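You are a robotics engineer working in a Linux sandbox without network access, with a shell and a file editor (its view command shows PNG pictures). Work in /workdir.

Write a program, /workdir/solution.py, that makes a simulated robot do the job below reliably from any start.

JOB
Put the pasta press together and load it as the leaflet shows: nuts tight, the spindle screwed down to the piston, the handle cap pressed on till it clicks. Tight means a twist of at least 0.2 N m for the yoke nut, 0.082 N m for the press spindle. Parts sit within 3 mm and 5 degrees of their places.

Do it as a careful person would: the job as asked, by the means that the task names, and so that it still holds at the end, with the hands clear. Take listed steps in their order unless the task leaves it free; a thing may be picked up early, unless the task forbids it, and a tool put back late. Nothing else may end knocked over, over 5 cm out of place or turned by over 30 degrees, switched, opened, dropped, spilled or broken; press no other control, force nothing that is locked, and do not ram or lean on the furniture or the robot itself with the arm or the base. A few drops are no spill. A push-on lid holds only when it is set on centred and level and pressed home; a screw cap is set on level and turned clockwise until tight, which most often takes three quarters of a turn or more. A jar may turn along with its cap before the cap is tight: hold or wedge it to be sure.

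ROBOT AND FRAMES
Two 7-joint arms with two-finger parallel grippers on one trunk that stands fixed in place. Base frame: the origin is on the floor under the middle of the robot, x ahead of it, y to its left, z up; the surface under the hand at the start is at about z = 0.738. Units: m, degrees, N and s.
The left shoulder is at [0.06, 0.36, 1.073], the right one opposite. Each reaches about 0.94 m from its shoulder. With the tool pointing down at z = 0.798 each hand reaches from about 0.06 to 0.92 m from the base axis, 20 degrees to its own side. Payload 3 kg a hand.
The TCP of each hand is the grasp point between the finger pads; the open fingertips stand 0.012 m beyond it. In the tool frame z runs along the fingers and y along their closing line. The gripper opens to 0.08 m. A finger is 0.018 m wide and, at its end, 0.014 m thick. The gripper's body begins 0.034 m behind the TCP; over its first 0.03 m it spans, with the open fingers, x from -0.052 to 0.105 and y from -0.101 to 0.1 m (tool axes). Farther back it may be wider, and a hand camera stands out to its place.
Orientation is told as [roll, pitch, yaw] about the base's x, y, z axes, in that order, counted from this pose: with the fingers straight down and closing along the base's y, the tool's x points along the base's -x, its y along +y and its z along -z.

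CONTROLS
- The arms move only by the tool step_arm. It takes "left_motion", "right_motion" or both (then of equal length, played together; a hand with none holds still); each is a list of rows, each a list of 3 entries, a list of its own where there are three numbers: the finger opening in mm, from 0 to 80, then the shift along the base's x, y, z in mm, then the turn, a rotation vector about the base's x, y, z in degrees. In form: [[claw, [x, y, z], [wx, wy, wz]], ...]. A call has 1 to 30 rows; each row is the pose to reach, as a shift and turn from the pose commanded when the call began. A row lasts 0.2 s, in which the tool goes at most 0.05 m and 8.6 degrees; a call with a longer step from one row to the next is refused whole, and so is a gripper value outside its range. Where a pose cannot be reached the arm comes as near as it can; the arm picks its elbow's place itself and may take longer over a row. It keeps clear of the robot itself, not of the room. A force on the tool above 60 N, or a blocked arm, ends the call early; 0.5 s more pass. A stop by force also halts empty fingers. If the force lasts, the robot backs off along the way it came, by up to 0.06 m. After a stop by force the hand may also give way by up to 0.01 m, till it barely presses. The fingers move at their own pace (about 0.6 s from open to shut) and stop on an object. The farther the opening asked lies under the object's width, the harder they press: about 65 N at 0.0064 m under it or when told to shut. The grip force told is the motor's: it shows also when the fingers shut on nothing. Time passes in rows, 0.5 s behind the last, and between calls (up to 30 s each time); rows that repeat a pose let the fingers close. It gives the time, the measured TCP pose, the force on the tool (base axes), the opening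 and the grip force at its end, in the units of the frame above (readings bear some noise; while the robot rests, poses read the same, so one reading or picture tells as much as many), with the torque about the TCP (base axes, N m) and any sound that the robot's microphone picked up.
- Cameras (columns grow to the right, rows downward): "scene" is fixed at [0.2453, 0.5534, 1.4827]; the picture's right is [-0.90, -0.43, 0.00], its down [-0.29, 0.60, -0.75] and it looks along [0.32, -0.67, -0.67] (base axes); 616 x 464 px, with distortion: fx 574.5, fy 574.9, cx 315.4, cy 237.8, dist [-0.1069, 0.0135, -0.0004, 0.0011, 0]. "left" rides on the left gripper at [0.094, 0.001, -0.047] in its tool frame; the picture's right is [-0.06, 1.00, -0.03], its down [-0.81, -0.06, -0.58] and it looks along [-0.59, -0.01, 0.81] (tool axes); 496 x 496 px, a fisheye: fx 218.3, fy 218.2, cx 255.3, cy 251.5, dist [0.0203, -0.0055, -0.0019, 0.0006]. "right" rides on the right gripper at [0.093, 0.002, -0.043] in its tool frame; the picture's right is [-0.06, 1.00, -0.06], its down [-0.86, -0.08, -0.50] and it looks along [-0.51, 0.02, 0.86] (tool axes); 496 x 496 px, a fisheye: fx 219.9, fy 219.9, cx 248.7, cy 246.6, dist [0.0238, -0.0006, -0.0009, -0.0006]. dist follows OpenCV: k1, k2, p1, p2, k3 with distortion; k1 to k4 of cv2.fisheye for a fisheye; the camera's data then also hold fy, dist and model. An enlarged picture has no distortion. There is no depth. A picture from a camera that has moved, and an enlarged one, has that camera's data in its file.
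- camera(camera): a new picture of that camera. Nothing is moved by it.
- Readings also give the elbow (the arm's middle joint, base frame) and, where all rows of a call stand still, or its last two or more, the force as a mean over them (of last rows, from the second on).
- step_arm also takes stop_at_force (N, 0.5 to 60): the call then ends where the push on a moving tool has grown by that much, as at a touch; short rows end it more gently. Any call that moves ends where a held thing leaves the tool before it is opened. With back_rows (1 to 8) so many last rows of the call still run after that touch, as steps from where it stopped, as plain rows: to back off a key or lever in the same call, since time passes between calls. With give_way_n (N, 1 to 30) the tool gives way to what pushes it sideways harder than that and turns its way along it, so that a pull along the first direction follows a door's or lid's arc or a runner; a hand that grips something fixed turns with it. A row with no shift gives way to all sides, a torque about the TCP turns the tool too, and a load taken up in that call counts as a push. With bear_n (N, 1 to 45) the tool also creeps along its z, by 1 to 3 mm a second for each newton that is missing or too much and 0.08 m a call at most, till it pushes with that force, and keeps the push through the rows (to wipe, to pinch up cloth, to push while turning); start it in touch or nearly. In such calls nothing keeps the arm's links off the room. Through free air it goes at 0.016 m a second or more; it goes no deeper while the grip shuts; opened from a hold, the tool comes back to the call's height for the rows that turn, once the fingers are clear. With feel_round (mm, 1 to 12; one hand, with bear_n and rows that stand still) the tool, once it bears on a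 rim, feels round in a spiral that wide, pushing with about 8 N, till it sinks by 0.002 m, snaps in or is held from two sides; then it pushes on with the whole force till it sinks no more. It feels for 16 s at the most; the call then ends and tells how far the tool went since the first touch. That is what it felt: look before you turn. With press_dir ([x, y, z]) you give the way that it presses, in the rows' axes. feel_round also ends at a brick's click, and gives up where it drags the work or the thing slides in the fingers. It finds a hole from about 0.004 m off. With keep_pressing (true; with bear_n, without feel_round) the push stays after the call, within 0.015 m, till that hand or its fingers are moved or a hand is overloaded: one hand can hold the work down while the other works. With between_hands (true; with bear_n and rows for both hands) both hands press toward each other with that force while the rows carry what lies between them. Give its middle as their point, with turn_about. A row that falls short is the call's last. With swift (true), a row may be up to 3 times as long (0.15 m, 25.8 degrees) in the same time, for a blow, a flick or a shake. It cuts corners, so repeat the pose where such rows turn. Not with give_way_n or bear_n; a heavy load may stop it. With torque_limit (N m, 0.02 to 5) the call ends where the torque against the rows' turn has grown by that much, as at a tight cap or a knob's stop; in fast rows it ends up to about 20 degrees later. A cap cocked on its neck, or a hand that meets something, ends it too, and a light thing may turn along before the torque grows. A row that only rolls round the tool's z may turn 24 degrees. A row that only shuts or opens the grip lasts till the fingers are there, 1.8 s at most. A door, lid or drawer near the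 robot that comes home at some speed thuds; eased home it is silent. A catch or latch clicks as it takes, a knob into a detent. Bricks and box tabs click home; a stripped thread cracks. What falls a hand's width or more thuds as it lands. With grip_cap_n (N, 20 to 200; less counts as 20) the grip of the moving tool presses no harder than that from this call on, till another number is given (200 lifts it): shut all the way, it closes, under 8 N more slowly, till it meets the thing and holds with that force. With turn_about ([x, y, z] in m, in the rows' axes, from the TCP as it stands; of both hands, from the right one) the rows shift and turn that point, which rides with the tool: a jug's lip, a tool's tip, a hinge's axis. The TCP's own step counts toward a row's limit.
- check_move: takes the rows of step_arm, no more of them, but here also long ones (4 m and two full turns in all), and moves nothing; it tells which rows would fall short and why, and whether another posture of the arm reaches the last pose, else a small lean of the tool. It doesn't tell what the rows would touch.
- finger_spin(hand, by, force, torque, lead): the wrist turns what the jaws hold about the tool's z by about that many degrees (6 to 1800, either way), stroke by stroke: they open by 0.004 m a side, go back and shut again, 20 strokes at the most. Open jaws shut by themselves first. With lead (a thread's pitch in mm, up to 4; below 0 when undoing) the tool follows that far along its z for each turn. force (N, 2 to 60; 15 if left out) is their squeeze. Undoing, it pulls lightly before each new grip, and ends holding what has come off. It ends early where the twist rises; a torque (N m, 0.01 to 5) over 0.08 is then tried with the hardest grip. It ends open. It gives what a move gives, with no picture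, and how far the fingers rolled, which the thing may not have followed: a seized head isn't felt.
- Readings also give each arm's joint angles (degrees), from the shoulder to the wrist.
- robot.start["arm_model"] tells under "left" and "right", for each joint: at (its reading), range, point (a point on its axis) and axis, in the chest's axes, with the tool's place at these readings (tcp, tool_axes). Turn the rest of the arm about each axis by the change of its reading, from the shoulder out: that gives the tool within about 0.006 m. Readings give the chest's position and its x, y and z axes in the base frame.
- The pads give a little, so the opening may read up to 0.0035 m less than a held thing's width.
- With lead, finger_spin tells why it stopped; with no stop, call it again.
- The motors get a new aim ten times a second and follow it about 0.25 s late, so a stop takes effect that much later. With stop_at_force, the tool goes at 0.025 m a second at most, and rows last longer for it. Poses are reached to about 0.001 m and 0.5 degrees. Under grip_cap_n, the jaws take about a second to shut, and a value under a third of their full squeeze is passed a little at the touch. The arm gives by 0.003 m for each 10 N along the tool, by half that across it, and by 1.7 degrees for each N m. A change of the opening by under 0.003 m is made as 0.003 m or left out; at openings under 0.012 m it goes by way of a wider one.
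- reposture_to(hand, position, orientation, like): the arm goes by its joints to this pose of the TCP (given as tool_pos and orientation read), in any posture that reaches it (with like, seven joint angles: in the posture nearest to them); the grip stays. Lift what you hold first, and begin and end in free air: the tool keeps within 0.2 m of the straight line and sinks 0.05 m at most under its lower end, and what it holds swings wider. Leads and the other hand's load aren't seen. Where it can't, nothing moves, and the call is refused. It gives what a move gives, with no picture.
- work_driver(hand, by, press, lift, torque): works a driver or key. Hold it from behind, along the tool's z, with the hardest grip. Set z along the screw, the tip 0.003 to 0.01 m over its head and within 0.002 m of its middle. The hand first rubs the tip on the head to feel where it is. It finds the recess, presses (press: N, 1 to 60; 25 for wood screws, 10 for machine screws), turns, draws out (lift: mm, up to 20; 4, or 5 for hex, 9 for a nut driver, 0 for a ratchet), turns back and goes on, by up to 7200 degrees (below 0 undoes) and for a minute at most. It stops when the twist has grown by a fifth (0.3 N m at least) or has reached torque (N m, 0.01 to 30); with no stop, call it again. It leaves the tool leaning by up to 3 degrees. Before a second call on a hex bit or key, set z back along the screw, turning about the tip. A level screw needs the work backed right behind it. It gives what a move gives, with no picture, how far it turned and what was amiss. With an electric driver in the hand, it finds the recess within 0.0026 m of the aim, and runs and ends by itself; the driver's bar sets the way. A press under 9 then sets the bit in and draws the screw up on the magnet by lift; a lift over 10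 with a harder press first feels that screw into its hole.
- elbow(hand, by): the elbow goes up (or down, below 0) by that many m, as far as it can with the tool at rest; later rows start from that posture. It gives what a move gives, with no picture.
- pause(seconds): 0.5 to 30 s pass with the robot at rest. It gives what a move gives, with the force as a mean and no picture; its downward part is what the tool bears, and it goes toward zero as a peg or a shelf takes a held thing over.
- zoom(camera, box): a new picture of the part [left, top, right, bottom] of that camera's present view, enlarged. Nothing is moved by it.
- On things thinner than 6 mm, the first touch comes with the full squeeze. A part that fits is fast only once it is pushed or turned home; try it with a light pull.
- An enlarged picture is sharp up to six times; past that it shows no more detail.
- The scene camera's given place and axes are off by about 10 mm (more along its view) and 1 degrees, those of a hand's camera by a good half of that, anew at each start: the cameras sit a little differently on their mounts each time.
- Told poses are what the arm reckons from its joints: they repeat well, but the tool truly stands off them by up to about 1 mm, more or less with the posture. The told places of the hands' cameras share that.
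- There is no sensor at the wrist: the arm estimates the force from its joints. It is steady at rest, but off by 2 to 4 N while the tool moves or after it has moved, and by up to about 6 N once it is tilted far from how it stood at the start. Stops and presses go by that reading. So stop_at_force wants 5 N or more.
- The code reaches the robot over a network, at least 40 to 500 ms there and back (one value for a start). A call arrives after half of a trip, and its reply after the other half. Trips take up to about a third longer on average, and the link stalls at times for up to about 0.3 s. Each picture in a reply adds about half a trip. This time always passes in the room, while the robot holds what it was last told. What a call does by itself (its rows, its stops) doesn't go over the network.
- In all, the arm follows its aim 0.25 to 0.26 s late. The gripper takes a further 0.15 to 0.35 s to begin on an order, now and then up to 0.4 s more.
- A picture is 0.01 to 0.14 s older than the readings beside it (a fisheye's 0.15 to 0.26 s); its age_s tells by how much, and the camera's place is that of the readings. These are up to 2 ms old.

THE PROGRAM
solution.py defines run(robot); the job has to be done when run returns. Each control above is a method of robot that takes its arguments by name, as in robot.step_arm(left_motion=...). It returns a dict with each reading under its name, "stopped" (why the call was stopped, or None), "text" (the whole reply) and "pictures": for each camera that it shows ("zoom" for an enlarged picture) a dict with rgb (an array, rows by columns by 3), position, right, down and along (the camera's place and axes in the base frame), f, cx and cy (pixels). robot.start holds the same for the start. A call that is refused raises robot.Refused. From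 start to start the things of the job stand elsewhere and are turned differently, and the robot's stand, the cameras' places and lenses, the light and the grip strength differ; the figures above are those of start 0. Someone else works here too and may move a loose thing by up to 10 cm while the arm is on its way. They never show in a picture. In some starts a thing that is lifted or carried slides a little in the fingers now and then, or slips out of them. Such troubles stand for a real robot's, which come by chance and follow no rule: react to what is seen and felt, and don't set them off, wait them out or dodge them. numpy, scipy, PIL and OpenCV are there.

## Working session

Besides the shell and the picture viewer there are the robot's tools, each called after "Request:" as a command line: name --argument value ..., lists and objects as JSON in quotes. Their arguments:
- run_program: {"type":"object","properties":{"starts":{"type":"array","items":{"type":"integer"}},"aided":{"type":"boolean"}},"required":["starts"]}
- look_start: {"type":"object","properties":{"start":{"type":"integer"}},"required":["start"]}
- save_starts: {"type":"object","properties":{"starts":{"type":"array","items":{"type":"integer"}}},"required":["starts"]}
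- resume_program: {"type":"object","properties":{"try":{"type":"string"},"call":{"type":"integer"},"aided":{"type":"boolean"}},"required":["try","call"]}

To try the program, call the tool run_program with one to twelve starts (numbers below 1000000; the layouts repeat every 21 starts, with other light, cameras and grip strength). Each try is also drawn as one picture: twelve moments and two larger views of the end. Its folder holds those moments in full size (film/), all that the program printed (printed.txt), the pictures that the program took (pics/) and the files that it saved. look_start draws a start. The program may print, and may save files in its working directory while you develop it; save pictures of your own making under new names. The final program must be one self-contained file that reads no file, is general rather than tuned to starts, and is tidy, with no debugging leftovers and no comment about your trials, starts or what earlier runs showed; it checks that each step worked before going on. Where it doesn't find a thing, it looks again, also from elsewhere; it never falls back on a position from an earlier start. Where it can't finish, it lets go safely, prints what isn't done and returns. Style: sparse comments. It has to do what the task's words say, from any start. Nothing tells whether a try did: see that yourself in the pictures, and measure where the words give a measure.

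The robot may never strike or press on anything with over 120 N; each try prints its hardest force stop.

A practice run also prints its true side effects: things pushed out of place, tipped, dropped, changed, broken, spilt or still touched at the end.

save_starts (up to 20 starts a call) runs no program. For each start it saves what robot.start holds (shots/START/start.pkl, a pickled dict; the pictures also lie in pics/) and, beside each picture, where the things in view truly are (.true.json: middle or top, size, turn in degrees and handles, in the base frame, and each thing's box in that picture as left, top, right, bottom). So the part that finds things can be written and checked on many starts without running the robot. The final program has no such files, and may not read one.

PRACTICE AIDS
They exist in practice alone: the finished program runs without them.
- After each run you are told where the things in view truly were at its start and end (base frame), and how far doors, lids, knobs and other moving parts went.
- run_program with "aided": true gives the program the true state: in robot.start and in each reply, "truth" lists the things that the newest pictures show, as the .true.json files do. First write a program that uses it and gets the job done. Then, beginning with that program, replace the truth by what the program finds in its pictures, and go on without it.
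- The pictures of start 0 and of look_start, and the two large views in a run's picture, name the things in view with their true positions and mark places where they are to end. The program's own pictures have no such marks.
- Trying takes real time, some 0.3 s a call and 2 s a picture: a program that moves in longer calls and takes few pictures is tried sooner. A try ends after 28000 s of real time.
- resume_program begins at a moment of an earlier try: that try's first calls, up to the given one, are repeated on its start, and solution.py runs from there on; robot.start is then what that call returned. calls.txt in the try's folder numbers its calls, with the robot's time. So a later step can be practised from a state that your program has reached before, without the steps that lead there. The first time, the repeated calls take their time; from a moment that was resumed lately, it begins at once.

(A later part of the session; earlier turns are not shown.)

Request:
run_program --starts '[105,106,107,108,109,110,111,112,113,114,115,116]'

```text
start 105: the program ran to its end; ended at 1518 s after 672 calls; force stops 0; side effects: none; picture: runs/062_start105/film.png
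truly, at the start (base frame, m): bronze die middle [0.435, -0.278, 0.746], turned -30.0 degrees; press barrel middle [0.579, 0.185, 0.786], turned -174.0 degrees; roll of stiff dough middle [0.646, 0.06, 0.772], turned -68.0 degrees; press piston middle [0.572, 0.09, 0.756], turned 117.0 degrees; press pillar middle [0.779, -0.213, 0.813], turned 164.0 degrees; press pillar middle [0.744, -0.232, 0.813], turned -150.0 degrees; press yoke middle [0.559, -0.045, 0.75], turned 168.0 degrees; press handle middle [0.77, 0.089, 0.746], turned -94.0 degrees; yoke nut middle [0.618, -0.354, 0.746], turned -31.0 degrees; yoke nut middle [0.504, -0.141, 0.746], turned 124.0 degrees; press spindle middle [0.667, -0.283, 0.809], turned -27.0 degrees; hard cheese cube middle [0.748, 0.315, 0.758], turned -50.0 degrees; hard cheese cube middle [0.783, 0.28, 0.758], turned -42.0 degrees; hard cheese cube middle [0.712, 0.35, 0.758], turned -40.0 degrees; peg board middle [0.735, -0.251, 0.758], turned -140.0 degrees; cheese board middle [0.748, 0.315, 0.743], turned -44.0 degrees
truly, at the end (base frame, m): bronze die middle [0.696, -0.068, 0.817], turned 25.0 degrees; press barrel middle [0.697, -0.068, 0.863], turned 146.0 degrees; roll of stiff dough middle [0.699, -0.067, 0.858], turned 8.0 degrees; press piston middle [0.697, -0.068, 0.91], turned 77.0 degrees; press pillar middle [0.696, -0.01, 0.879], turned -137.0 degrees; press pillar middle [0.695, -0.125, 0.879], turned -160.0 degrees; press yoke middle [0.696, -0.068, 0.955], turned -90.0 degrees; press handle middle [0.696, -0.068, 1.031], turned -81.0 degrees; yoke nut middle [0.696, -0.01, 0.967], turned 97.0 degrees; yoke nut middle [0.695, -0.126, 0.967], turned 168.0 degrees; press spindle middle [0.696, -0.068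, 0.989], turned 98.0 degrees; handle cap middle [0.696, -0.068, 1.049], turned 112.0 degrees
The pasta press is put together and loaded.

start 106: the program ran to its end; ended at 519 s after 238 calls; force stops 0; side effects: none; picture: runs/062_start106/film.png
truly, at the start (base frame, m): bronze die middle [0.5, -0.269, 0.746], turned -131.0 degrees; press barrel middle [0.912, 0.114, 0.786], turned -143.0 degrees; roll of stiff dough middle [0.674, 0.139, 0.772], turned -152.0 degrees; press piston middle [0.754, 0.023, 0.756], turned 110.0 degrees; press pillar middle [0.737, -0.249, 0.813], turned 84.0 degrees; press pillar middle [0.75, -0.286, 0.813], turned -13.0 degrees; press yoke middle [0.505, -0.129, 0.751], turned -50.0 degrees; press handle middle [0.599, -0.357, 0.746], turned 67.0 degrees; yoke nut middle [0.557, 0.108, 0.746], turned -110.0 degrees; yoke nut middle [0.605, -0.463, 0.746], turned -139.0 degrees; press spindle middle [0.711, -0.332, 0.809], turned -160.0 degrees; handle cap middle [0.521, -0.324, 0.748], turned -177.0 degrees
truly, at the end (base frame, m): bronze die middle [0.68, -0.119, 0.817], turned 140.0 degrees; press barrel middle [0.938, 0.101, 0.786], turned -71.0 degrees; roll of stiff dough middle [0.674, 0.139, 0.772], turned -152.0 degrees; press piston middle [0.754, 0.023, 0.756], turned 110.0 degrees; press pillar middle [0.737, -0.249, 0.813], turned 84.0 degrees; press pillar middle [0.75, -0.286, 0.813], turned -13.0 degrees; press yoke middle [0.505, -0.129, 0.751], turned -50.0 degrees; press handle middle [0.599, -0.357, 0.746], turned 67.0 degrees; yoke nut middle [0.557, 0.108, 0.746], turned -110.0 degrees; yoke nut middle [0.605, -0.463, 0.746], turned -139.0 degrees; press spindle middle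 [0.711, -0.332, 0.809], turned -160.0 degrees; handle cap middle [0.521, -0.324, 0.748], turned -177.0 degrees
Not done: barrel, dough, piston, pillar, pillar, yoke, nut, nut, spindle, handle, cap; the barrel cannot be gripped where it is.

start 107: the program ran to its end; ended at 2357 s after 1075 calls; force stops 0; side effects: none; picture: runs/062_start107/film.png
truly, at the start (base frame, m): bronze die middle [0.878, -0.137, 0.738], turned 134.0 degrees; press barrel middle [0.66, -0.003, 0.777], turned 46.0 degrees; roll of stiff dough middle [0.773, 0.293, 0.763], turned 61.0 degrees; press piston middle [0.556, 0.252, 0.748], turned -87.0 degrees; press pillar middle [0.753, -0.132, 0.804], turned -14.0 degrees; press pillar middle [0.774, -0.192, 0.804], turned -141.0 degrees; press yoke middle [0.819, 0.188, 0.742], turned 76.0 degrees; press handle middle [0.84, 0.043, 0.738], turned 132.0 degrees; yoke nut middle [0.588, -0.027, 0.738], turned -155.0 degrees; yoke nut middle [0.581, -0.114, 0.738], turned -30.0 degrees; press spindle middle [0.82, -0.21, 0.799], turned 153.0 degrees; handle cap middle [0.484, 0.084, 0.74], turned 174.0 degrees; peg board middle [0.781, -0.169, 0.75], turned -47.0 degrees
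truly, at the end (base frame, m): bronze die middle [0.745, 0.064, 0.808], turned -154.0 degrees; press barrel middle [0.746, 0.065, 0.853], turned -22.0 degrees; roll of stiff dough middle [0.746, 0.066, 0.848], turned 78.0 degrees; press piston middle [0.746, 0.065, 0.899], turned -15.0 degrees; press pillar middle [0.733, 0.121, 0.868], turned -45.0 degrees; press pillar middle [0.757, 0.009, 0.868], turned -80.0 degrees; press yoke middle [0.745, 0.065, 0.943], turned -77.0 degrees; press handle middle [0.745, 0.065, 1.017], turned -120.0 degrees; yoke nut middle [0.733, 0.12, 0.955], turned 62.0 degrees; yoke nut middle [0.757, 0.009, 0.955], turned -159.0 degrees; press spindle middle [0.745, 0.065, 0.976], turned -31.0 degrees; handle cap middle [0.745, 0.065, 1.035], turned -179.0 degrees; sauce pot middle [0.529, 0.469, 0.752], turned -119.0 degrees
The pasta press is put together and loaded.

start 108: the program ran to its end; ended at 2699 s after 1135 calls; force stops 0; side effects: none; picture: runs/062_start108/film.png
truly, at the start (base frame, m): bronze die middle [0.619, -0.183, 0.75], turned 23.0 degrees; press barrel middle [0.662, 0.218, 0.792], turned 67.0 degrees; roll of stiff dough middle [0.807, -0.024, 0.777], turned 76.0 degrees; press piston middle [0.422, 0.108, 0.761], turned -6.0 degrees; press pillar middle [0.726, -0.273, 0.82], turned -32.0 degrees; press pillar middle [0.707, -0.321, 0.82], turned -138.0 degrees; press yoke middle [0.785, 0.151, 0.755], turned 114.0 degrees; press handle middle [0.686, -0.037, 0.75], turned -24.0 degrees; yoke nut middle [0.761, -0.17, 0.75], turned 99.0 degrees; yoke nut middle [0.514, 0.05, 0.75], turned 83.0 degrees; press spindle middle [0.712, -0.366, 0.816], turned -167.0 degrees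; handle cap middle [0.531, -0.114, 0.752], turned 140.0 degrees; sauce pot lid middle [0.633, 0.34, 0.756], turned -54.0 degrees; hard cheese cube middle [0.742, 0.313, 0.762], turned -98.0 degrees
truly, at the end (base frame, m): bronze die middle [0.684, -0.02, 0.824], turned -133.0 degrees; press barrel middle [0.684, -0.02, 0.872], turned 66.0 degrees; roll of stiff dough middle [0.684, -0.018, 0.867], turned 45.0 degrees; press piston middle [0.685, -0.02, 0.921], turned -117.0 degrees; press pillar middle [0.673, -0.08, 0.888], turned -63.0 degrees; press pillar middle [0.695, 0.039, 0.888], turned -154.0 degrees; press yoke middle [0.684, -0.02, 0.967], turned 79.0 degrees; press handle middle [0.684, -0.02, 1.046], turned -124.0 degrees; yoke nut middle [0.695, 0.038, 0.98], turned 120.0 degrees; yoke nut middle [0.673, -0.079, 0.98], turned -175.0 degrees; press spindle middle [0.684, -0.02, 1.002], turned 146.0 degrees; handle cap middle [0.684, -0.02, 1.064], turned 159.0 degrees
The pasta press is put together and loaded.

start 109: the program ran to its end; ended at 1582 s after 625 calls; force stops 0; side effects: none; picture: runs/062_start109/film.png
truly, at the start (base frame, m): bronze die middle [0.556, -0.15, 0.745], turned 106.0 degrees; press barrel middle [0.639, -0.226, 0.785], turned 109.0 degrees; roll of stiff dough middle [0.667, 0.124, 0.771], turned -93.0 degrees; press piston middle [0.577, -0.085, 0.756], turned 50.0 degrees; press pillar middle [0.823, -0.198, 0.812], turned -21.0 degrees; press pillar middle [0.836, -0.283, 0.812], turned 77.0 degrees; press yoke middle [0.724, -0.351, 0.75], turned -108.0 degrees; press handle middle [0.818, 0.143, 0.745], turned 1.0 degrees; yoke nut middle [0.469, -0.335, 0.745], turned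 102.0 degrees; yoke nut middle [0.878, -0.39, 0.745], turned -128.0 degrees; press spindle middle [0.801, -0.315, 0.808], turned -70.0 degrees; handle cap middle [0.615, 0.128, 0.747], turned 128.0 degrees
truly, at the end (base frame, m): bronze die middle [0.729, -0.121, 0.816], turned 81.0 degrees; press barrel middle [0.729, -0.121, 0.862], turned 100.0 degrees; roll of stiff dough middle [0.729, -0.123, 0.856], turned -139.0 degrees; press piston middle [0.729, -0.121, 0.907], turned 65.0 degrees; press pillar middle [0.734, -0.064, 0.877], turned -83.0 degrees; press pillar middle [0.725, -0.178, 0.877], turned 79.0 degrees; press yoke middle [0.73, -0.12, 0.953], turned -95.0 degrees; press handle middle [0.73, -0.12, 1.028], turned -83.0 degrees; yoke nut middle [0.725, -0.178, 0.965], turned 115.0 degrees; yoke nut middle [0.734, -0.064, 0.965], turned -71.0 degrees; press spindle middle [0.73, -0.12, 0.986], turned -175.0 degrees; handle cap middle [0.73, -0.12, 1.046], turned 99.0 degrees
The pasta press is put together and loaded.

start 110: the program ran to its end; ended at 1865 s after 777 calls; force stops 0; side effects: none; picture: runs/062_start110/film.png
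truly, at the start (base frame, m): bronze die middle [0.565, 0.15, 0.739], turned -96.0 degrees; press barrel middle [0.628, 0.238, 0.779], turned -11.0 degrees; roll of stiff dough middle [0.715, 0.262, 0.765], turned -151.0 degrees; press piston middle [0.852, 0.395, 0.749], turned 54.0 degrees; press pillar middle [0.748, -0.057, 0.806], turned -134.0 degrees; press pillar middle [0.761, -0.09, 0.806], turned -18.0 degrees; press yoke middle [0.783, 0.174, 0.743], turned -98.0 degrees; press handle middle [0.571, -0.027, 0.739], turned -130.0 degrees; yoke nut middle [0.841, 0.037, 0.739], turned 82.0 degrees; yoke nut middle [0.838, -0.171, 0.739], turned 42.0 degrees; press spindle middle [0.765, -0.141, 0.802], turned -44.0 degrees; handle cap middle [0.648, -0.245, 0.741], turned -119.0 degrees; peg board middle [0.762, -0.109, 0.751], turned -89.0 degrees; sauce pot lid middle [0.554, 0.443, 0.745], turned -68.0 degrees; sauce pot middle [0.539, 0.528, 0.752], turned -110.0 degrees; hard cheese cube middle [0.669, 0.419, 0.751], turned -92.0 degrees
truly, at the end (base frame, m): bronze die middle [0.703, 0.096, 0.81], turned -166.0 degrees; press barrel middle [0.704, 0.096, 0.856], turned -31.0 degrees; roll of stiff dough middle [0.703, 0.098, 0.852], turned -76.0 degrees; press piston middle [0.704, 0.096, 0.904], turned 14.0 degrees; press pillar middle [0.708, 0.038, 0.872], turned -102.0 degrees; press pillar middle [0.699, 0.154, 0.872], turned 77.0 degrees; press yoke middle [0.703, 0.096, 0.948], turned 95.0 degrees; press handle middle [0.703, 0.095, 1.025], turned 54.0 degrees; yoke nut middle [0.708, 0.038, 0.961], turned -115.0 degrees; yoke nut middle [0.698, 0.154, 0.961], turned 22.0 degrees; press spindle middle [0.703, 0.096, 0.982], turned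 -36.0 degrees; handle cap middle [0.703, 0.096, 1.042], turned -129.0 degrees
The pasta press is put together and loaded.

start 111: the program ran to its end; ended at 1786 s after 740 calls; force stops 0; side effects: none; picture: runs/062_start111/film.png
truly, at the start (base frame, m): bronze die middle [0.545, 0.331, 0.741], turned 157.0 degrees; press barrel middle [0.519, 0.225, 0.782], turned -1.0 degrees; roll of stiff dough middle [0.391, 0.381, 0.767], turned -79.0 degrees; press piston middle [0.657, 0.353, 0.751], turned -71.0 degrees; press pillar middle [0.679, -0.052, 0.81], turned 91.0 degrees; press pillar middle [0.666, -0.09, 0.81], turned 4.0 degrees; press yoke middle [0.536, -0.119, 0.746], turned -96.0 degrees; press handle middle [0.749, 0.337, 0.741], turned 77.0 degrees; yoke nut middle [0.532, 0.145, 0.741], turned 1.0 degrees; yoke nut middle [0.733, 0.095, 0.741], turned 101.0 degrees; press spindle middle [0.678, -0.158, 0.805], turned -33.0 degrees
truly, at the end (base frame, m): bronze die middle [0.637, 0.148, 0.814], turned 115.0 degrees; press barrel middle [0.637, 0.147, 0.861], turned -12.0 degrees; roll of stiff dough middle [0.638, 0.148, 0.856], turned -85.0 degrees; press piston middle [0.637, 0.147, 0.909], turned -73.0 degrees; press pillar middle [0.639, 0.207, 0.877], turned 141.0 degrees; press pillar middle [0.636, 0.089, 0.877], turned 41.0 degrees; press yoke middle [0.637, 0.148, 0.955], turned -92.0 degrees; press handle middle [0.637, 0.148, 1.033], turned -99.0 degrees; yoke nut middle [0.638, 0.207, 0.967], turned -5.0 degrees; yoke nut middle [0.635, 0.089, 0.967], turned 116.0 degrees; press spindle middle [0.637, 0.148, 0.989], turned 81.0 degrees; handle cap middle [0.637, 0.148, 1.051], turned 68.0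 degrees; sauce pot middle [0.487, 0.594, 0.754], turned -75.0 degrees
The pasta press is put together and loaded.

start 112: the program ran to its end; ended at 1621 s after 754 calls; force stops 0; side effects: none; picture: runs/062_start112/film.png
truly, at the start (base frame, m): bronze die middle [0.807, -0.35, 0.739], turned 169.0 degrees; press barrel middle [0.577, 0.144, 0.78], turned 1.0 degrees; roll of stiff dough middle [0.556, 0.295, 0.765], turned 64.0 degrees; press piston middle [0.616, 0.035, 0.75], turned 144.0 degrees; press pillar middle [0.762, -0.282, 0.808], turned 163.0 degrees; press pillar middle [0.72, -0.294, 0.808], turned -87.0 degrees; press yoke middle [0.579, -0.331, 0.744], turned -99.0 degrees; press handle middle [0.776, -0.04, 0.739], turned -119.0 degrees; yoke nut middle [0.604, -0.114, 0.739], turned 9.0 degrees; yoke nut middle [0.462, -0.143, 0.739], turned 149.0 degrees; press spindle middle [0.691, -0.353, 0.803], turned -74.0 degrees; handle cap middle [0.519, -0.089, 0.741], turned -32.0 degrees
truly, at the end (base frame, m): bronze die middle [0.7, -0.067, 0.812], turned 62.0 degrees; press barrel middle [0.7, -0.067, 0.859], turned -50.0 degrees; roll of stiff dough middle [0.698, -0.067, 0.854], turned 91.0 degrees; press piston middle [0.7, -0.068, 0.907], turned 153.0 degrees; press pillar middle [0.711, -0.01, 0.874], turned 150.0 degrees; press pillar middle [0.688, -0.125, 0.874], turned -41.0 degrees; press yoke middle [0.7, -0.068, 0.952], turned 78.0 degrees; press handle middle [0.7, -0.068, 1.029], turned -106.0 degrees; yoke nut middle [0.712, -0.01, 0.964], turned 165.0 degrees; yoke nut middle [0.688, -0.125, 0.964], turned 71.0 degrees; press spindle middle [0.7, -0.068, 0.986], turned -16.0 degrees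; handle cap middle [0.7, -0.068, 1.047], turned -3.0 degrees
The pasta press is put together and loaded.

start 113: the program ran to its end; ended at 2941 s after 1431 calls; force stops 0; side effects: none; picture: runs/062_start113/film.png
truly, at the start (base frame, m): bronze die middle [0.599, -0.197, 0.748], turned -176.0 degrees; press barrel middle [0.701, 0.077, 0.787], turned -56.0 degrees; roll of stiff dough middle [0.541, 0.049, 0.773], turned 7.0 degrees; press piston middle [0.793, 0.007, 0.758], turned -126.0 degrees; press pillar middle [0.814, -0.235, 0.814], turned -120.0 degrees; press pillar middle [0.778, -0.294, 0.814], turned 60.0 degrees; press yoke middle [0.819, 0.254, 0.752], turned -53.0 degrees; press handle middle [0.826, -0.152, 0.748], turned -29.0 degrees; yoke nut middle [0.634, -0.276, 0.748], turned -16.0 degrees; yoke nut middle [0.619, -0.045, 0.748], turned -53.0 degrees; press spindle middle [0.778, -0.36, 0.809], turned 11.0 degrees; handle cap middle [0.597, -0.364, 0.749], turned 139.0 degrees; sauce pot lid middle [0.504, 0.244, 0.754], turned -95.0 degrees; hard cheese cube middle [0.597, 0.206, 0.761], turned -121.0 degrees; sauce pot middle [0.528, 0.322, 0.76], turned -79.0 degrees; hard cheese cube middle [0.625, 0.249, 0.761], turned -129.0 degrees
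truly, at the end (base frame, m): bronze die middle [0.729, -0.111, 0.818], turned 153.0 degrees; press barrel middle [0.729, -0.111, 0.863], turned -51.0 degrees; roll of stiff dough middle [0.73, -0.111, 0.858], turned 0.0 degrees; press piston middle [0.728, -0.111, 0.909], turned -126.0 degrees; press pillar middle [0.719, -0.055, 0.878], turned -152.0 degrees; press pillar middle [0.738, -0.167, 0.878], turned 60.0 degrees; press yoke middle [0.728, -0.111, 0.953], turned -81.0 degrees; press handle middle [0.728, -0.111, 1.028], turned -43.0 degrees; yoke nut middle [0.738, -0.167, 0.965], turned 61.0 degrees; yoke nut middle [0.719, -0.055, 0.965], turned 82.0 degrees; press spindle middle [0.728, -0.111, 0.986], turned -133.0 degrees; handle cap middle [0.728, -0.111, 1.045], turned -176.0 degrees
The pasta press is put together and loaded.

start 114: the program ran to its end; ended at 1531 s after 684 calls; force stops 0; side effects: none; picture: runs/062_start114/film.png
truly, at the start (base frame, m): bronze die middle [0.668, 0.237, 0.743], turned -71.0 degrees; press barrel middle [0.726, 0.135, 0.785], turned 119.0 degrees; roll of stiff dough middle [0.726, 0.019, 0.77], turned 125.0 degrees; press piston middle [0.723, 0.259, 0.754], turned 117.0 degrees; press pillar middle [0.756, -0.071, 0.813], turned 55.0 degrees; press pillar middle [0.775, -0.139, 0.813], turned 162.0 degrees; press yoke middle [0.742, 0.39, 0.748], turned 83.0 degrees; press handle middle [0.558, 0.039, 0.743], turned -90.0 degrees; yoke nut middle [0.452, 0.271, 0.743], turned 77.0 degrees; yoke nut middle [0.688, -0.135, 0.743], turned -114.0 degrees; press spindle middle [0.798, -0.169, 0.808], turned -150.0 degrees; handle cap middle [0.467, -0.096, 0.745], turned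 -168.0 degrees; sauce pot lid middle [0.524, 0.464, 0.749], turned -86.0 degrees; hard cheese cube middle [0.625, 0.478, 0.756], turned -65.0 degrees; hard cheese cube middle [0.653, 0.431, 0.756], turned -57.0 degrees; hard cheese cube middle [0.598, 0.524, 0.756], turned -55.0 degrees
truly, at the end (base frame, m): bronze die middle [0.647, 0.099, 0.817], turned 84.0 degrees; press barrel middle [0.647, 0.099, 0.865], turned -137.0 degrees; roll of stiff dough middle [0.649, 0.099, 0.86], turned 81.0 degrees; press piston middle [0.647, 0.099, 0.914], turned 30.0 degrees; press pillar middle [0.652, 0.039, 0.881], turned 63.0 degrees; press pillar middle [0.643, 0.159, 0.881], turned -112.0 degrees; press yoke middle [0.647, 0.099, 0.96], turned 94.0 degrees; press handle middle [0.648, 0.099, 1.039], turned -77.0 degrees; yoke nut middle [0.643, 0.159, 0.973], turned -74.0 degrees; yoke nut middle [0.652, 0.039, 0.973], turned -175.0 degrees; press spindle middle [0.647, 0.099, 0.995], turned 13.0 degrees; handle cap middle [0.647, 0.099, 1.057], turned -143.0 degrees; sauce pot middle [0.454, 0.523, 0.754], turned -127.0 degrees
The pasta press is put together and loaded.

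start 115: the program ran to its end; ended at 1744 s after 782 calls; force stops 0; side effects: none; picture: runs/062_start115/film.png
truly, at the start (base frame, m): bronze die middle [0.57, 0.17, 0.751], turned -105.0 degrees; press barrel middle [0.485, 0.045, 0.79], turned -133.0 degrees; roll of stiff dough middle [0.69, 0.122, 0.776], turned -60.0 degrees; press piston middle [0.674, 0.215, 0.761], turned -59.0 degrees; press pillar middle [0.696, -0.25, 0.817], turned -47.0 degrees; press pillar middle [0.736, -0.32, 0.817], turned -103.0 degrees; press yoke middle [0.804, 0.167, 0.755], turned -105.0 degrees; press handle middle [0.742, -0.084, 0.751], turned -104.0 degrees; yoke nut middle [0.782, -0.41, 0.751], turned -146.0 degrees; yoke nut middle [0.619, -0.094, 0.751], turned 1.0 degrees; press spindle middle [0.719, -0.375, 0.813], turned -168.0 degrees; handle cap middle [0.529, -0.207, 0.753], turned -72.0 degrees; sauce pot lid middle [0.622, 0.315, 0.757], turned -53.0 degrees; sauce pot middle [0.605, 0.414, 0.763], turned -52.0 degrees; peg board middle [0.728, -0.309, 0.763], turned -78.0 degrees; pasta press leaflet middle [0.933, -0.145, 0.872], turned -99.0 degrees
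truly, at the end (base frame, m): bronze die middle [0.68, -0.065, 0.821], turned 74.0 degrees; press barrel middle [0.68, -0.064, 0.866], turned -112.0 degrees; roll of stiff dough middle [0.68, -0.065, 0.861], turned -49.0 degrees; press piston middle [0.68, -0.065, 0.912], turned -29.0 degrees; press pillar middle [0.671, -0.12, 0.881], turned -60.0 degrees; press pillar middle [0.69, -0.009, 0.881], turned -87.0 degrees; press yoke middle [0.68, -0.065, 0.956], turned -100.0 degrees; press handle middle [0.681, -0.065, 1.031], turned 80.0 degrees; yoke nut middle [0.671, -0.121, 0.969], turned -126.0 degrees; yoke nut middle [0.69, -0.009, 0.969], turned 18.0 degrees; press spindle middle [0.68, -0.065, 0.989], turned -98.0 degrees; handle cap middle [0.68, -0.065, 1.049], turned -67.0 degrees
The pasta press is put together and loaded.

start 116: the program ran to its end; ended at 1893 s after 780 calls; force stops 0; side effects: none; picture: runs/062_start116/film.png
truly, at the start (base frame, m): bronze die middle [0.786, 0.24, 0.742], turned -76.0 degrees; press barrel middle [0.802, 0.521, 0.782], turned 15.0 degrees; roll of stiff dough middle [0.621, 0.425, 0.768], turned -125.0 degrees; press piston middle [0.726, 0.442, 0.752], turned -28.0 degrees; press pillar middle [0.827, 0.115, 0.809], turned 138.0 degrees; press pillar middle [0.784, 0.07, 0.809], turned -33.0 degrees; press yoke middle [0.598, 0.15, 0.746], turned -84.0 degrees; press handle middle [0.481, 0.446, 0.742], turned 152.0 degrees; yoke nut middle [0.628, 0.272, 0.742], turned 58.0 degrees; yoke nut middle [0.565, 0.316, 0.742], turned 90.0 degrees; press spindle middle [0.749, 0.031, 0.805], turned 103.0 degrees; handle cap middle [0.473, 0.118, 0.743], turned 64.0 degrees
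truly, at the end (base frame, m): press barrel middle [0.705, 0.301, 0.859], turned 3.0 degrees; roll of stiff dough middle [0.704, 0.302, 0.854], turned -150.0 degrees; press piston middle [0.706, 0.301, 0.907], turned 55.0 degrees; press pillar middle [0.702, 0.358, 0.874], turned 110.0 degrees; press pillar middle [0.707, 0.243, 0.874], turned 11.0 degrees; press yoke middle [0.705, 0.301, 0.951], turned -88.0 degrees; press handle middle [0.705, 0.3, 1.027], turned 50.0 degrees; yoke nut middle [0.702, 0.358, 0.963], turned 44.0 degrees; yoke nut middle [0.707, 0.243, 0.963], turned -107.0 degrees; press spindle middle [0.705, 0.301, 0.984], turned 50.0 degrees; handle cap middle [0.705, 0.301, 1.044], turned 54.0 degrees
The pasta press is put together and loaded.
```

```bash
cd /workdir && tmp/sm 062 700
```

```text
105: 
106: SLIP(barrel#164 r8 z858.2) | F(bar 0 1.4) | !#218 barrel cannot be gripped where it is | !#219 barrel cannot be gripped where it is | !#220 barrel cannot be gripped where it is | !#221 barrel cannot be gripped where it is | !#222 barrel cannot be gripped where it is | !#223 barrel cannot be gripped where it is | !#224 barrel cannot be gripped where it is | !#225 barrel cannot be gripped where it is
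107: SLIP(pillar#404 r11 z1103.6) | thud#404 | F(pil 0 1.53)
108: F(han 0 1.29) | SLIP(pillar#212 r11 z914.7) | F(pil 90 0.71) | slid(pillar#291 -18,18,-14d s0.31) | thud#293 | !#296 pillar missed | F(pil 90 1.0) | F(pil 0 1.54) | SLIP(die#487 r8 z1013.1) | thud#487 | F(die 0 1.2) | slid(dough#630 -7,4,-7d s0.39) | slid(dough#638 2,5,-0d s0.4) | slid(dough#642 7,-3,6d s0.35) | SLIP(yoke#791 r13 z809.9) | F(yok 0 0.96)
109: !#163 barrel missed | F(bar 0 1.38) | slid(piston#285 2,0,5d s0.52)
110: 
111: !#457 nut missed | F(nut 0 1.13)
112: 
113: SLIP(pillar#149 r9 z905.6) | F(pil 0 0.92) | F(han 0 0.85) | F(han 0 0.39) | !#430 handle missed | SLIP(pillar#432 r9 z929.1) | F(pil 90 0.24) | F(pil 90 0.32) | F(pil 0 0.25) | F(han 90 0.38) | F(pil 0 1.12) | F(han 0 0.94) | F(han 0 0.95)
114: slid(dough#250 -8,1,-7d s0.3) | SLIP(piston#276 r5 z919.9) | F(pis 0 0.96)
115: 
116: slid(dough#317 -1,5,-1d s0.36) | !#673 cap missed | F(cap 0 0.93)
```

```bash
cd /workdir && cat tmp/lg tmp/ev; C=6000 tmp/ev runs/062_start106 100 240
```

```text
#!/usr/bin/env python
"""lg RUN from to : log lines between call numbers (or regexes); N=max lines, W=width"""
import sys,glob,re,os
r=sys.argv[1]; d=f'/workdir/runs/{r}' if os.path.isdir(f'/workdir/runs/{r}') else glob.glob(f'/workdir/runs/{r}*')[0]
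a,b=(sys.argv[2:]+['0','99999'][len(sys.argv)-2:])[:2]
on=False; n=0; out=[]
for l in open(d+'/log.txt'):
    m=re.match(r'  #(\d+)',l); n=int(m[1]) if m else n
    if not on and (n>=int(a) if a.isdigit() else re.search(a,l)): on=True
    elif on and (n>int(b) if b.isdigit() else re.search(b,l)): break
    if on and not l.rstrip().endswith(' zoom') and not re.match(r"\s*TEXT \[('stops so far[^']*')?\]",l):
        l=re.sub(r"\{'position'.*?\} ->",'->',l); l=re.sub(r",? ?'stops so far': '[^']*'",'',l).replace('{}','')
        l=re.sub(r"\{'stop_at_force': ([\d.]+)\}",r'S\1',l); l=re.sub(' +',' ',l).replace('[ ','[').replace("{'stopped': 'TOUCH'}",'TOUCH')
        if not os.environ.get('SW'): l=re.sub(r' sw \S+','',l); l=re.sub(r' Mz \S+','',l)
        out.append(l.rstrip()[:int(os.environ.get('W',200))])
if os.environ.get('EV'):
    out=[l[:110] for l in out if not re.match(r' #|\s*TEXT|CHECKP| fallen',l) and not (l.startswith('stock') and max(abs(float(x)) for x in l.split('[')[1].split(']')[0].split())<4)]
    print('|'.join(out).replace('|PICK','\nPICK').replace('|PUSH','\n PUSH').replace('Push(site=','').replace('angle=','').replace('length=','').replace('<run_path>.Trouble: ','')[:int(os.environ.get('C',3500))])
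else: print('\n'.join(out[:int(os.environ.get('N',40))]))
#!/bin/bash
EV=1 /workdir/tmp/lg "$@"Traceback (most recent call last):
  File "/workdir/tmp/lg", line 4, in <module>
    r=sys.argv[1]; d=f'/workdir/runs/{r}' if os.path.isdir(f'/workdir/runs/{r}') else glob.glob(f'/workdir/runs/{r}*')[0]
                                                                                      ~~~~~~~~~~~~~~~~~~~~~~~~~~~~~~~~^^^
IndexError: list index out of range
```

```bash
cd /workdir && C=3000 tmp/ev 062_start106 100 240; N=40 W=170 tmp/lg 062_start106 150 220
```

```text
LEAFLET -0.7 217 93 [0. -0.36 -0.41] [-0.51 -0.63]|LEAFLET 0 1762 904 [0.17 -0.04 0.6 ] [0.28 -0.31]|LEAFLET 0.7 458 82 [0.68 -0.78 -1.62] [0.67 0.35]|SURVEY 738.27 [680.6 -119.56 738.27] 96.19 0.4 [('nut', 1.11), ('nut', 1.04), ('dough', 1.03), ('cap', 1.02), |STUCK []
PICK die 32.67 right 35 0 [501.09 -268.54 738.27]|sight die [0.21 -0.6 ] 0.0 0.64 1.0|opening 44.8 46.17|in hand die [0.18 0.26 0.2 ] -0.12 0.64 0|guide [-0.15 -0.17 -0.08] 0.0 0.42|foot [0.38 -0.25 73.95] 74 True|gauge die [-0.14 -0.12 74.05] 74 0.67
PICK barrel 37.61 left -40 0 [912.2 114.35 738.27]|sight barrel [-0.05 -0.44] 0.0 0.62 1.0|opening 48.1 48.1|TROUBLE a part slipped out of the fingers|stock barrel [25.6 -12.57 -31.3 ] 1.08| poses [(0, 1.4), (92.7, 0.2), (92.7, 0.19), (92.7, 0.18)] leaning 0 1.42 [-0.08 0.03 89.92] -0.33|FOUND barrel 0 [937.95 101.32 786.36] 0.0 1.0 1.4|STUCK ['barrel']|RAKE barrel None|TROUBLE the barrel cannot be gripped where it is|STUCK ['barrel']|RAKE barrel None|TROUBLE the barrel cannot be gripped where it is|STUCK ['barrel']|RAKE barrel None|TROUBLE the barrel cannot be gripped where it is|STUCK ['barrel']|RAKE barrel None|TROUBLE the barrel cannot be gripped where it is|STUCK ['barrel']|RAKE barrel None|TROUBLE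 the barrel cannot be gripped where it is|STUCK ['barrel']|RAKE barrel None|TROUBLE the barrel cannot be gripped where it is|STUCK ['barrel']|RAKE barrel None|TROUBLE the barrel cannot be gripped where it is|STUCK ['barrel']|RAKE barrel None|TROUBLE the barrel cannot be gripped where it is
 #150 t294 r 7r c62 [-118.3 -126.3 -0.1] -> [329.9 -500.1 1150.2] F [1.3 1.3 -0.1] o 61.9 g 0.0
 #151 t296 r reposture_to -> [330.2 -500. 1150.1] F [0.4 -0.1 0.2] o 61.9 g 0.1
 #152 t297 r 1r c62 [0. 0. -0.] -> [330. -500.1 1150.1] F [0.6 -0.4 0.2] o 61.9 g 0.1
 #153 t298 l 1r c80 [0. 0. 0.] -> [330. 500.1 1150.2] F [0.4 1.2 1.1] o 80.0 g 0.1
 #154 t301 l 11r c80 [291.1 -192.8 -0. ] -> [621.3 306.5 1150.1] F [2.1 2.8 1.2] o 80.0 g 0.1
 #155 t303 l reposture_to -> [620.8 306.9 1149.9] F [1.3 1.5 1.6] o 80.0 g 0.0
 #156 t305 l reposture_to -> [621.6 307.3 1149.9] F [1.8 2.6 0.5] o 80.0 g 0.0
 #157 t308 l 11r c80 [291.1 -192.7 -0. ] -> [912.2 114.2 1149.6] F [1. 1.4 0.2] o 80.0 g 0.0
 #158 t311 l 9r c80 [-0. 0. -280.4] -> [911.7 114.2 870. ] F [2.4 1.2 2.3] o 80.0 g 0.1
sight barrel [-0.05 -0.44] 0.0 0.62 1.0
 #161 t315 l 4r c64 [0. -0.4 -0.1] -> [911.7 114.2 869.9] F [2.1 1. 1.8] o 64.0 g 0.0
 #162 t318 l 11r c64 [0.1 -0. -43.2] S10 -> [912. 114.1 826.5] F [0.5 0.2 1. ] o 64.0 g 0.2
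 #163 t320 l 5r c0 [0. 0. 0.] -> [912. 114. 826.6] F [1.5 0.5 2.8] o 48.1 g 30.2
opening 48.1 48.1
 #164 t322 l 13r c0 [0. 0. 50.] S18 -> [912. 114.2 858.2] F [1.4 1.7 0.7] o 5.5 g 0.1 {'stopped': 'LEFT row 8 '}
TROUBLE <run_path>.Trouble: a part slipped out of the fingers
CHECKPOINT trouble167 call 167
 #168 t330 l 14r c0 [0. 0. 60.] S18 -> [912. 114.2 917.9] F [0.1 1.8 0.6] o 0.0 g 23.0
 #169 t332 l 5r c0 [0. 0. 110.4] -> [912.1 114.6 1028.4] F [1.5 1.4 -0.3] o 0.0 g 23.5
 #170 t335 l 11r c0 [-72.7 7.2 -0.1] -> [839.2 121.5 1028. ] F [2.2 1.4 1.8] o 0.0 g 23.4
 #171 t337 l 5r c0 [-30. 5.9 0.1] -> [809.7 127.9 1028.4] F [0.9 0.1 0.6] o 0.0 g 23.3
 #172 t339 l 5r c0 [-0.1 -0.1 -0. ] -> [809.8 127.7 1028.5] F [0.8 0. 0.7] o 0.0 g 23.3
 #173 t341 l 1r c80 [0. 0. 0.] -> [809.8 127.7 1028.5] F [0.7 0. 0.7] o 80.0 g 0.0
 #176 t344 l 1r c80 [-0. 0. 0.] -> [809.8 127.7 1028.5] F [0.7 -0.1 0.6] o 80.0 g 0.1
 #177 t347 l 13r c80 [5.6 19.3 -0. ] -> [815.2 146.4 1028. ] F [1.2 1.1 1.6] o 80.0 g 0.0
 #178 t348 l reposture_to -> [815.1 146.6 1028.3] F [0.7 2. 0.6] o 80.0 g 0.1
 #179 t350 l 4r c80 [-0. 0.1 0. ] -> [815.6 146.7 1028.3] F [1.7 1.4 0.6] o 80.0 g 0.0
 #182 t353 l 1r c80 [-0.2 0.1 0. ] -> [815.6 146.7 1028.3] F [1.6 1.4 0.7] o 80.0 g 0.1
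 #183 t357 l 14r c80 [3.3 12.5 -0. ] -> [818. 159.2 1028.7] F [-0.1 1.5 1.3] o 80.0 g 0.1
 #184 t358 l reposture_to -> [818.1 159.4 1028.8] F [0.5 2.1 1.4] o 80.0 g 0.1
 #185 t360 l 5r c80 [0.1 0. -0.1] -> [818.9 159.3 1028.4] F [0. 1.5 0.3] o 80.0 g 0.0
 #188 t363 l 1r c80 [-0.1 0. 0. ] -> [818.9 159.2 1028.4] F [0. 1.6 0.2] o 80.0 g 0.0
 #189 t367 l 14r c80 [-4. -14.1 -0. ] -> [814.4 145.1 1027.8] F [1.3 2. 0.6] o 80.0 g 0.0
 #190 t368 l reposture_to -> [814.3 145. 1028.3] F [0.8 1.5 0.1] o 80.0 g 0.1
 #191 t370 l 5r c80 [0. 0. 0.1] -> [814.4 145.3 1028.3] F [1.1 1.6 0.2] o 80.0 g 0.1
stock piston [-0.01 -0.25 0. ] 0.99
stock barrel [25.6 -12.57 -31.3 ] 1.08
 fallen? barrel 0 0 [696.63 -101.55 786.36] 0.0 0.13 0.0
 fallen? barrel 0 0 [1074.63 195.45 786.36] 0.0 0.12 0.06
 fallen? barrel 0 0 [788.13 -80.55 786.36] 0.0 0.11 0.08
```

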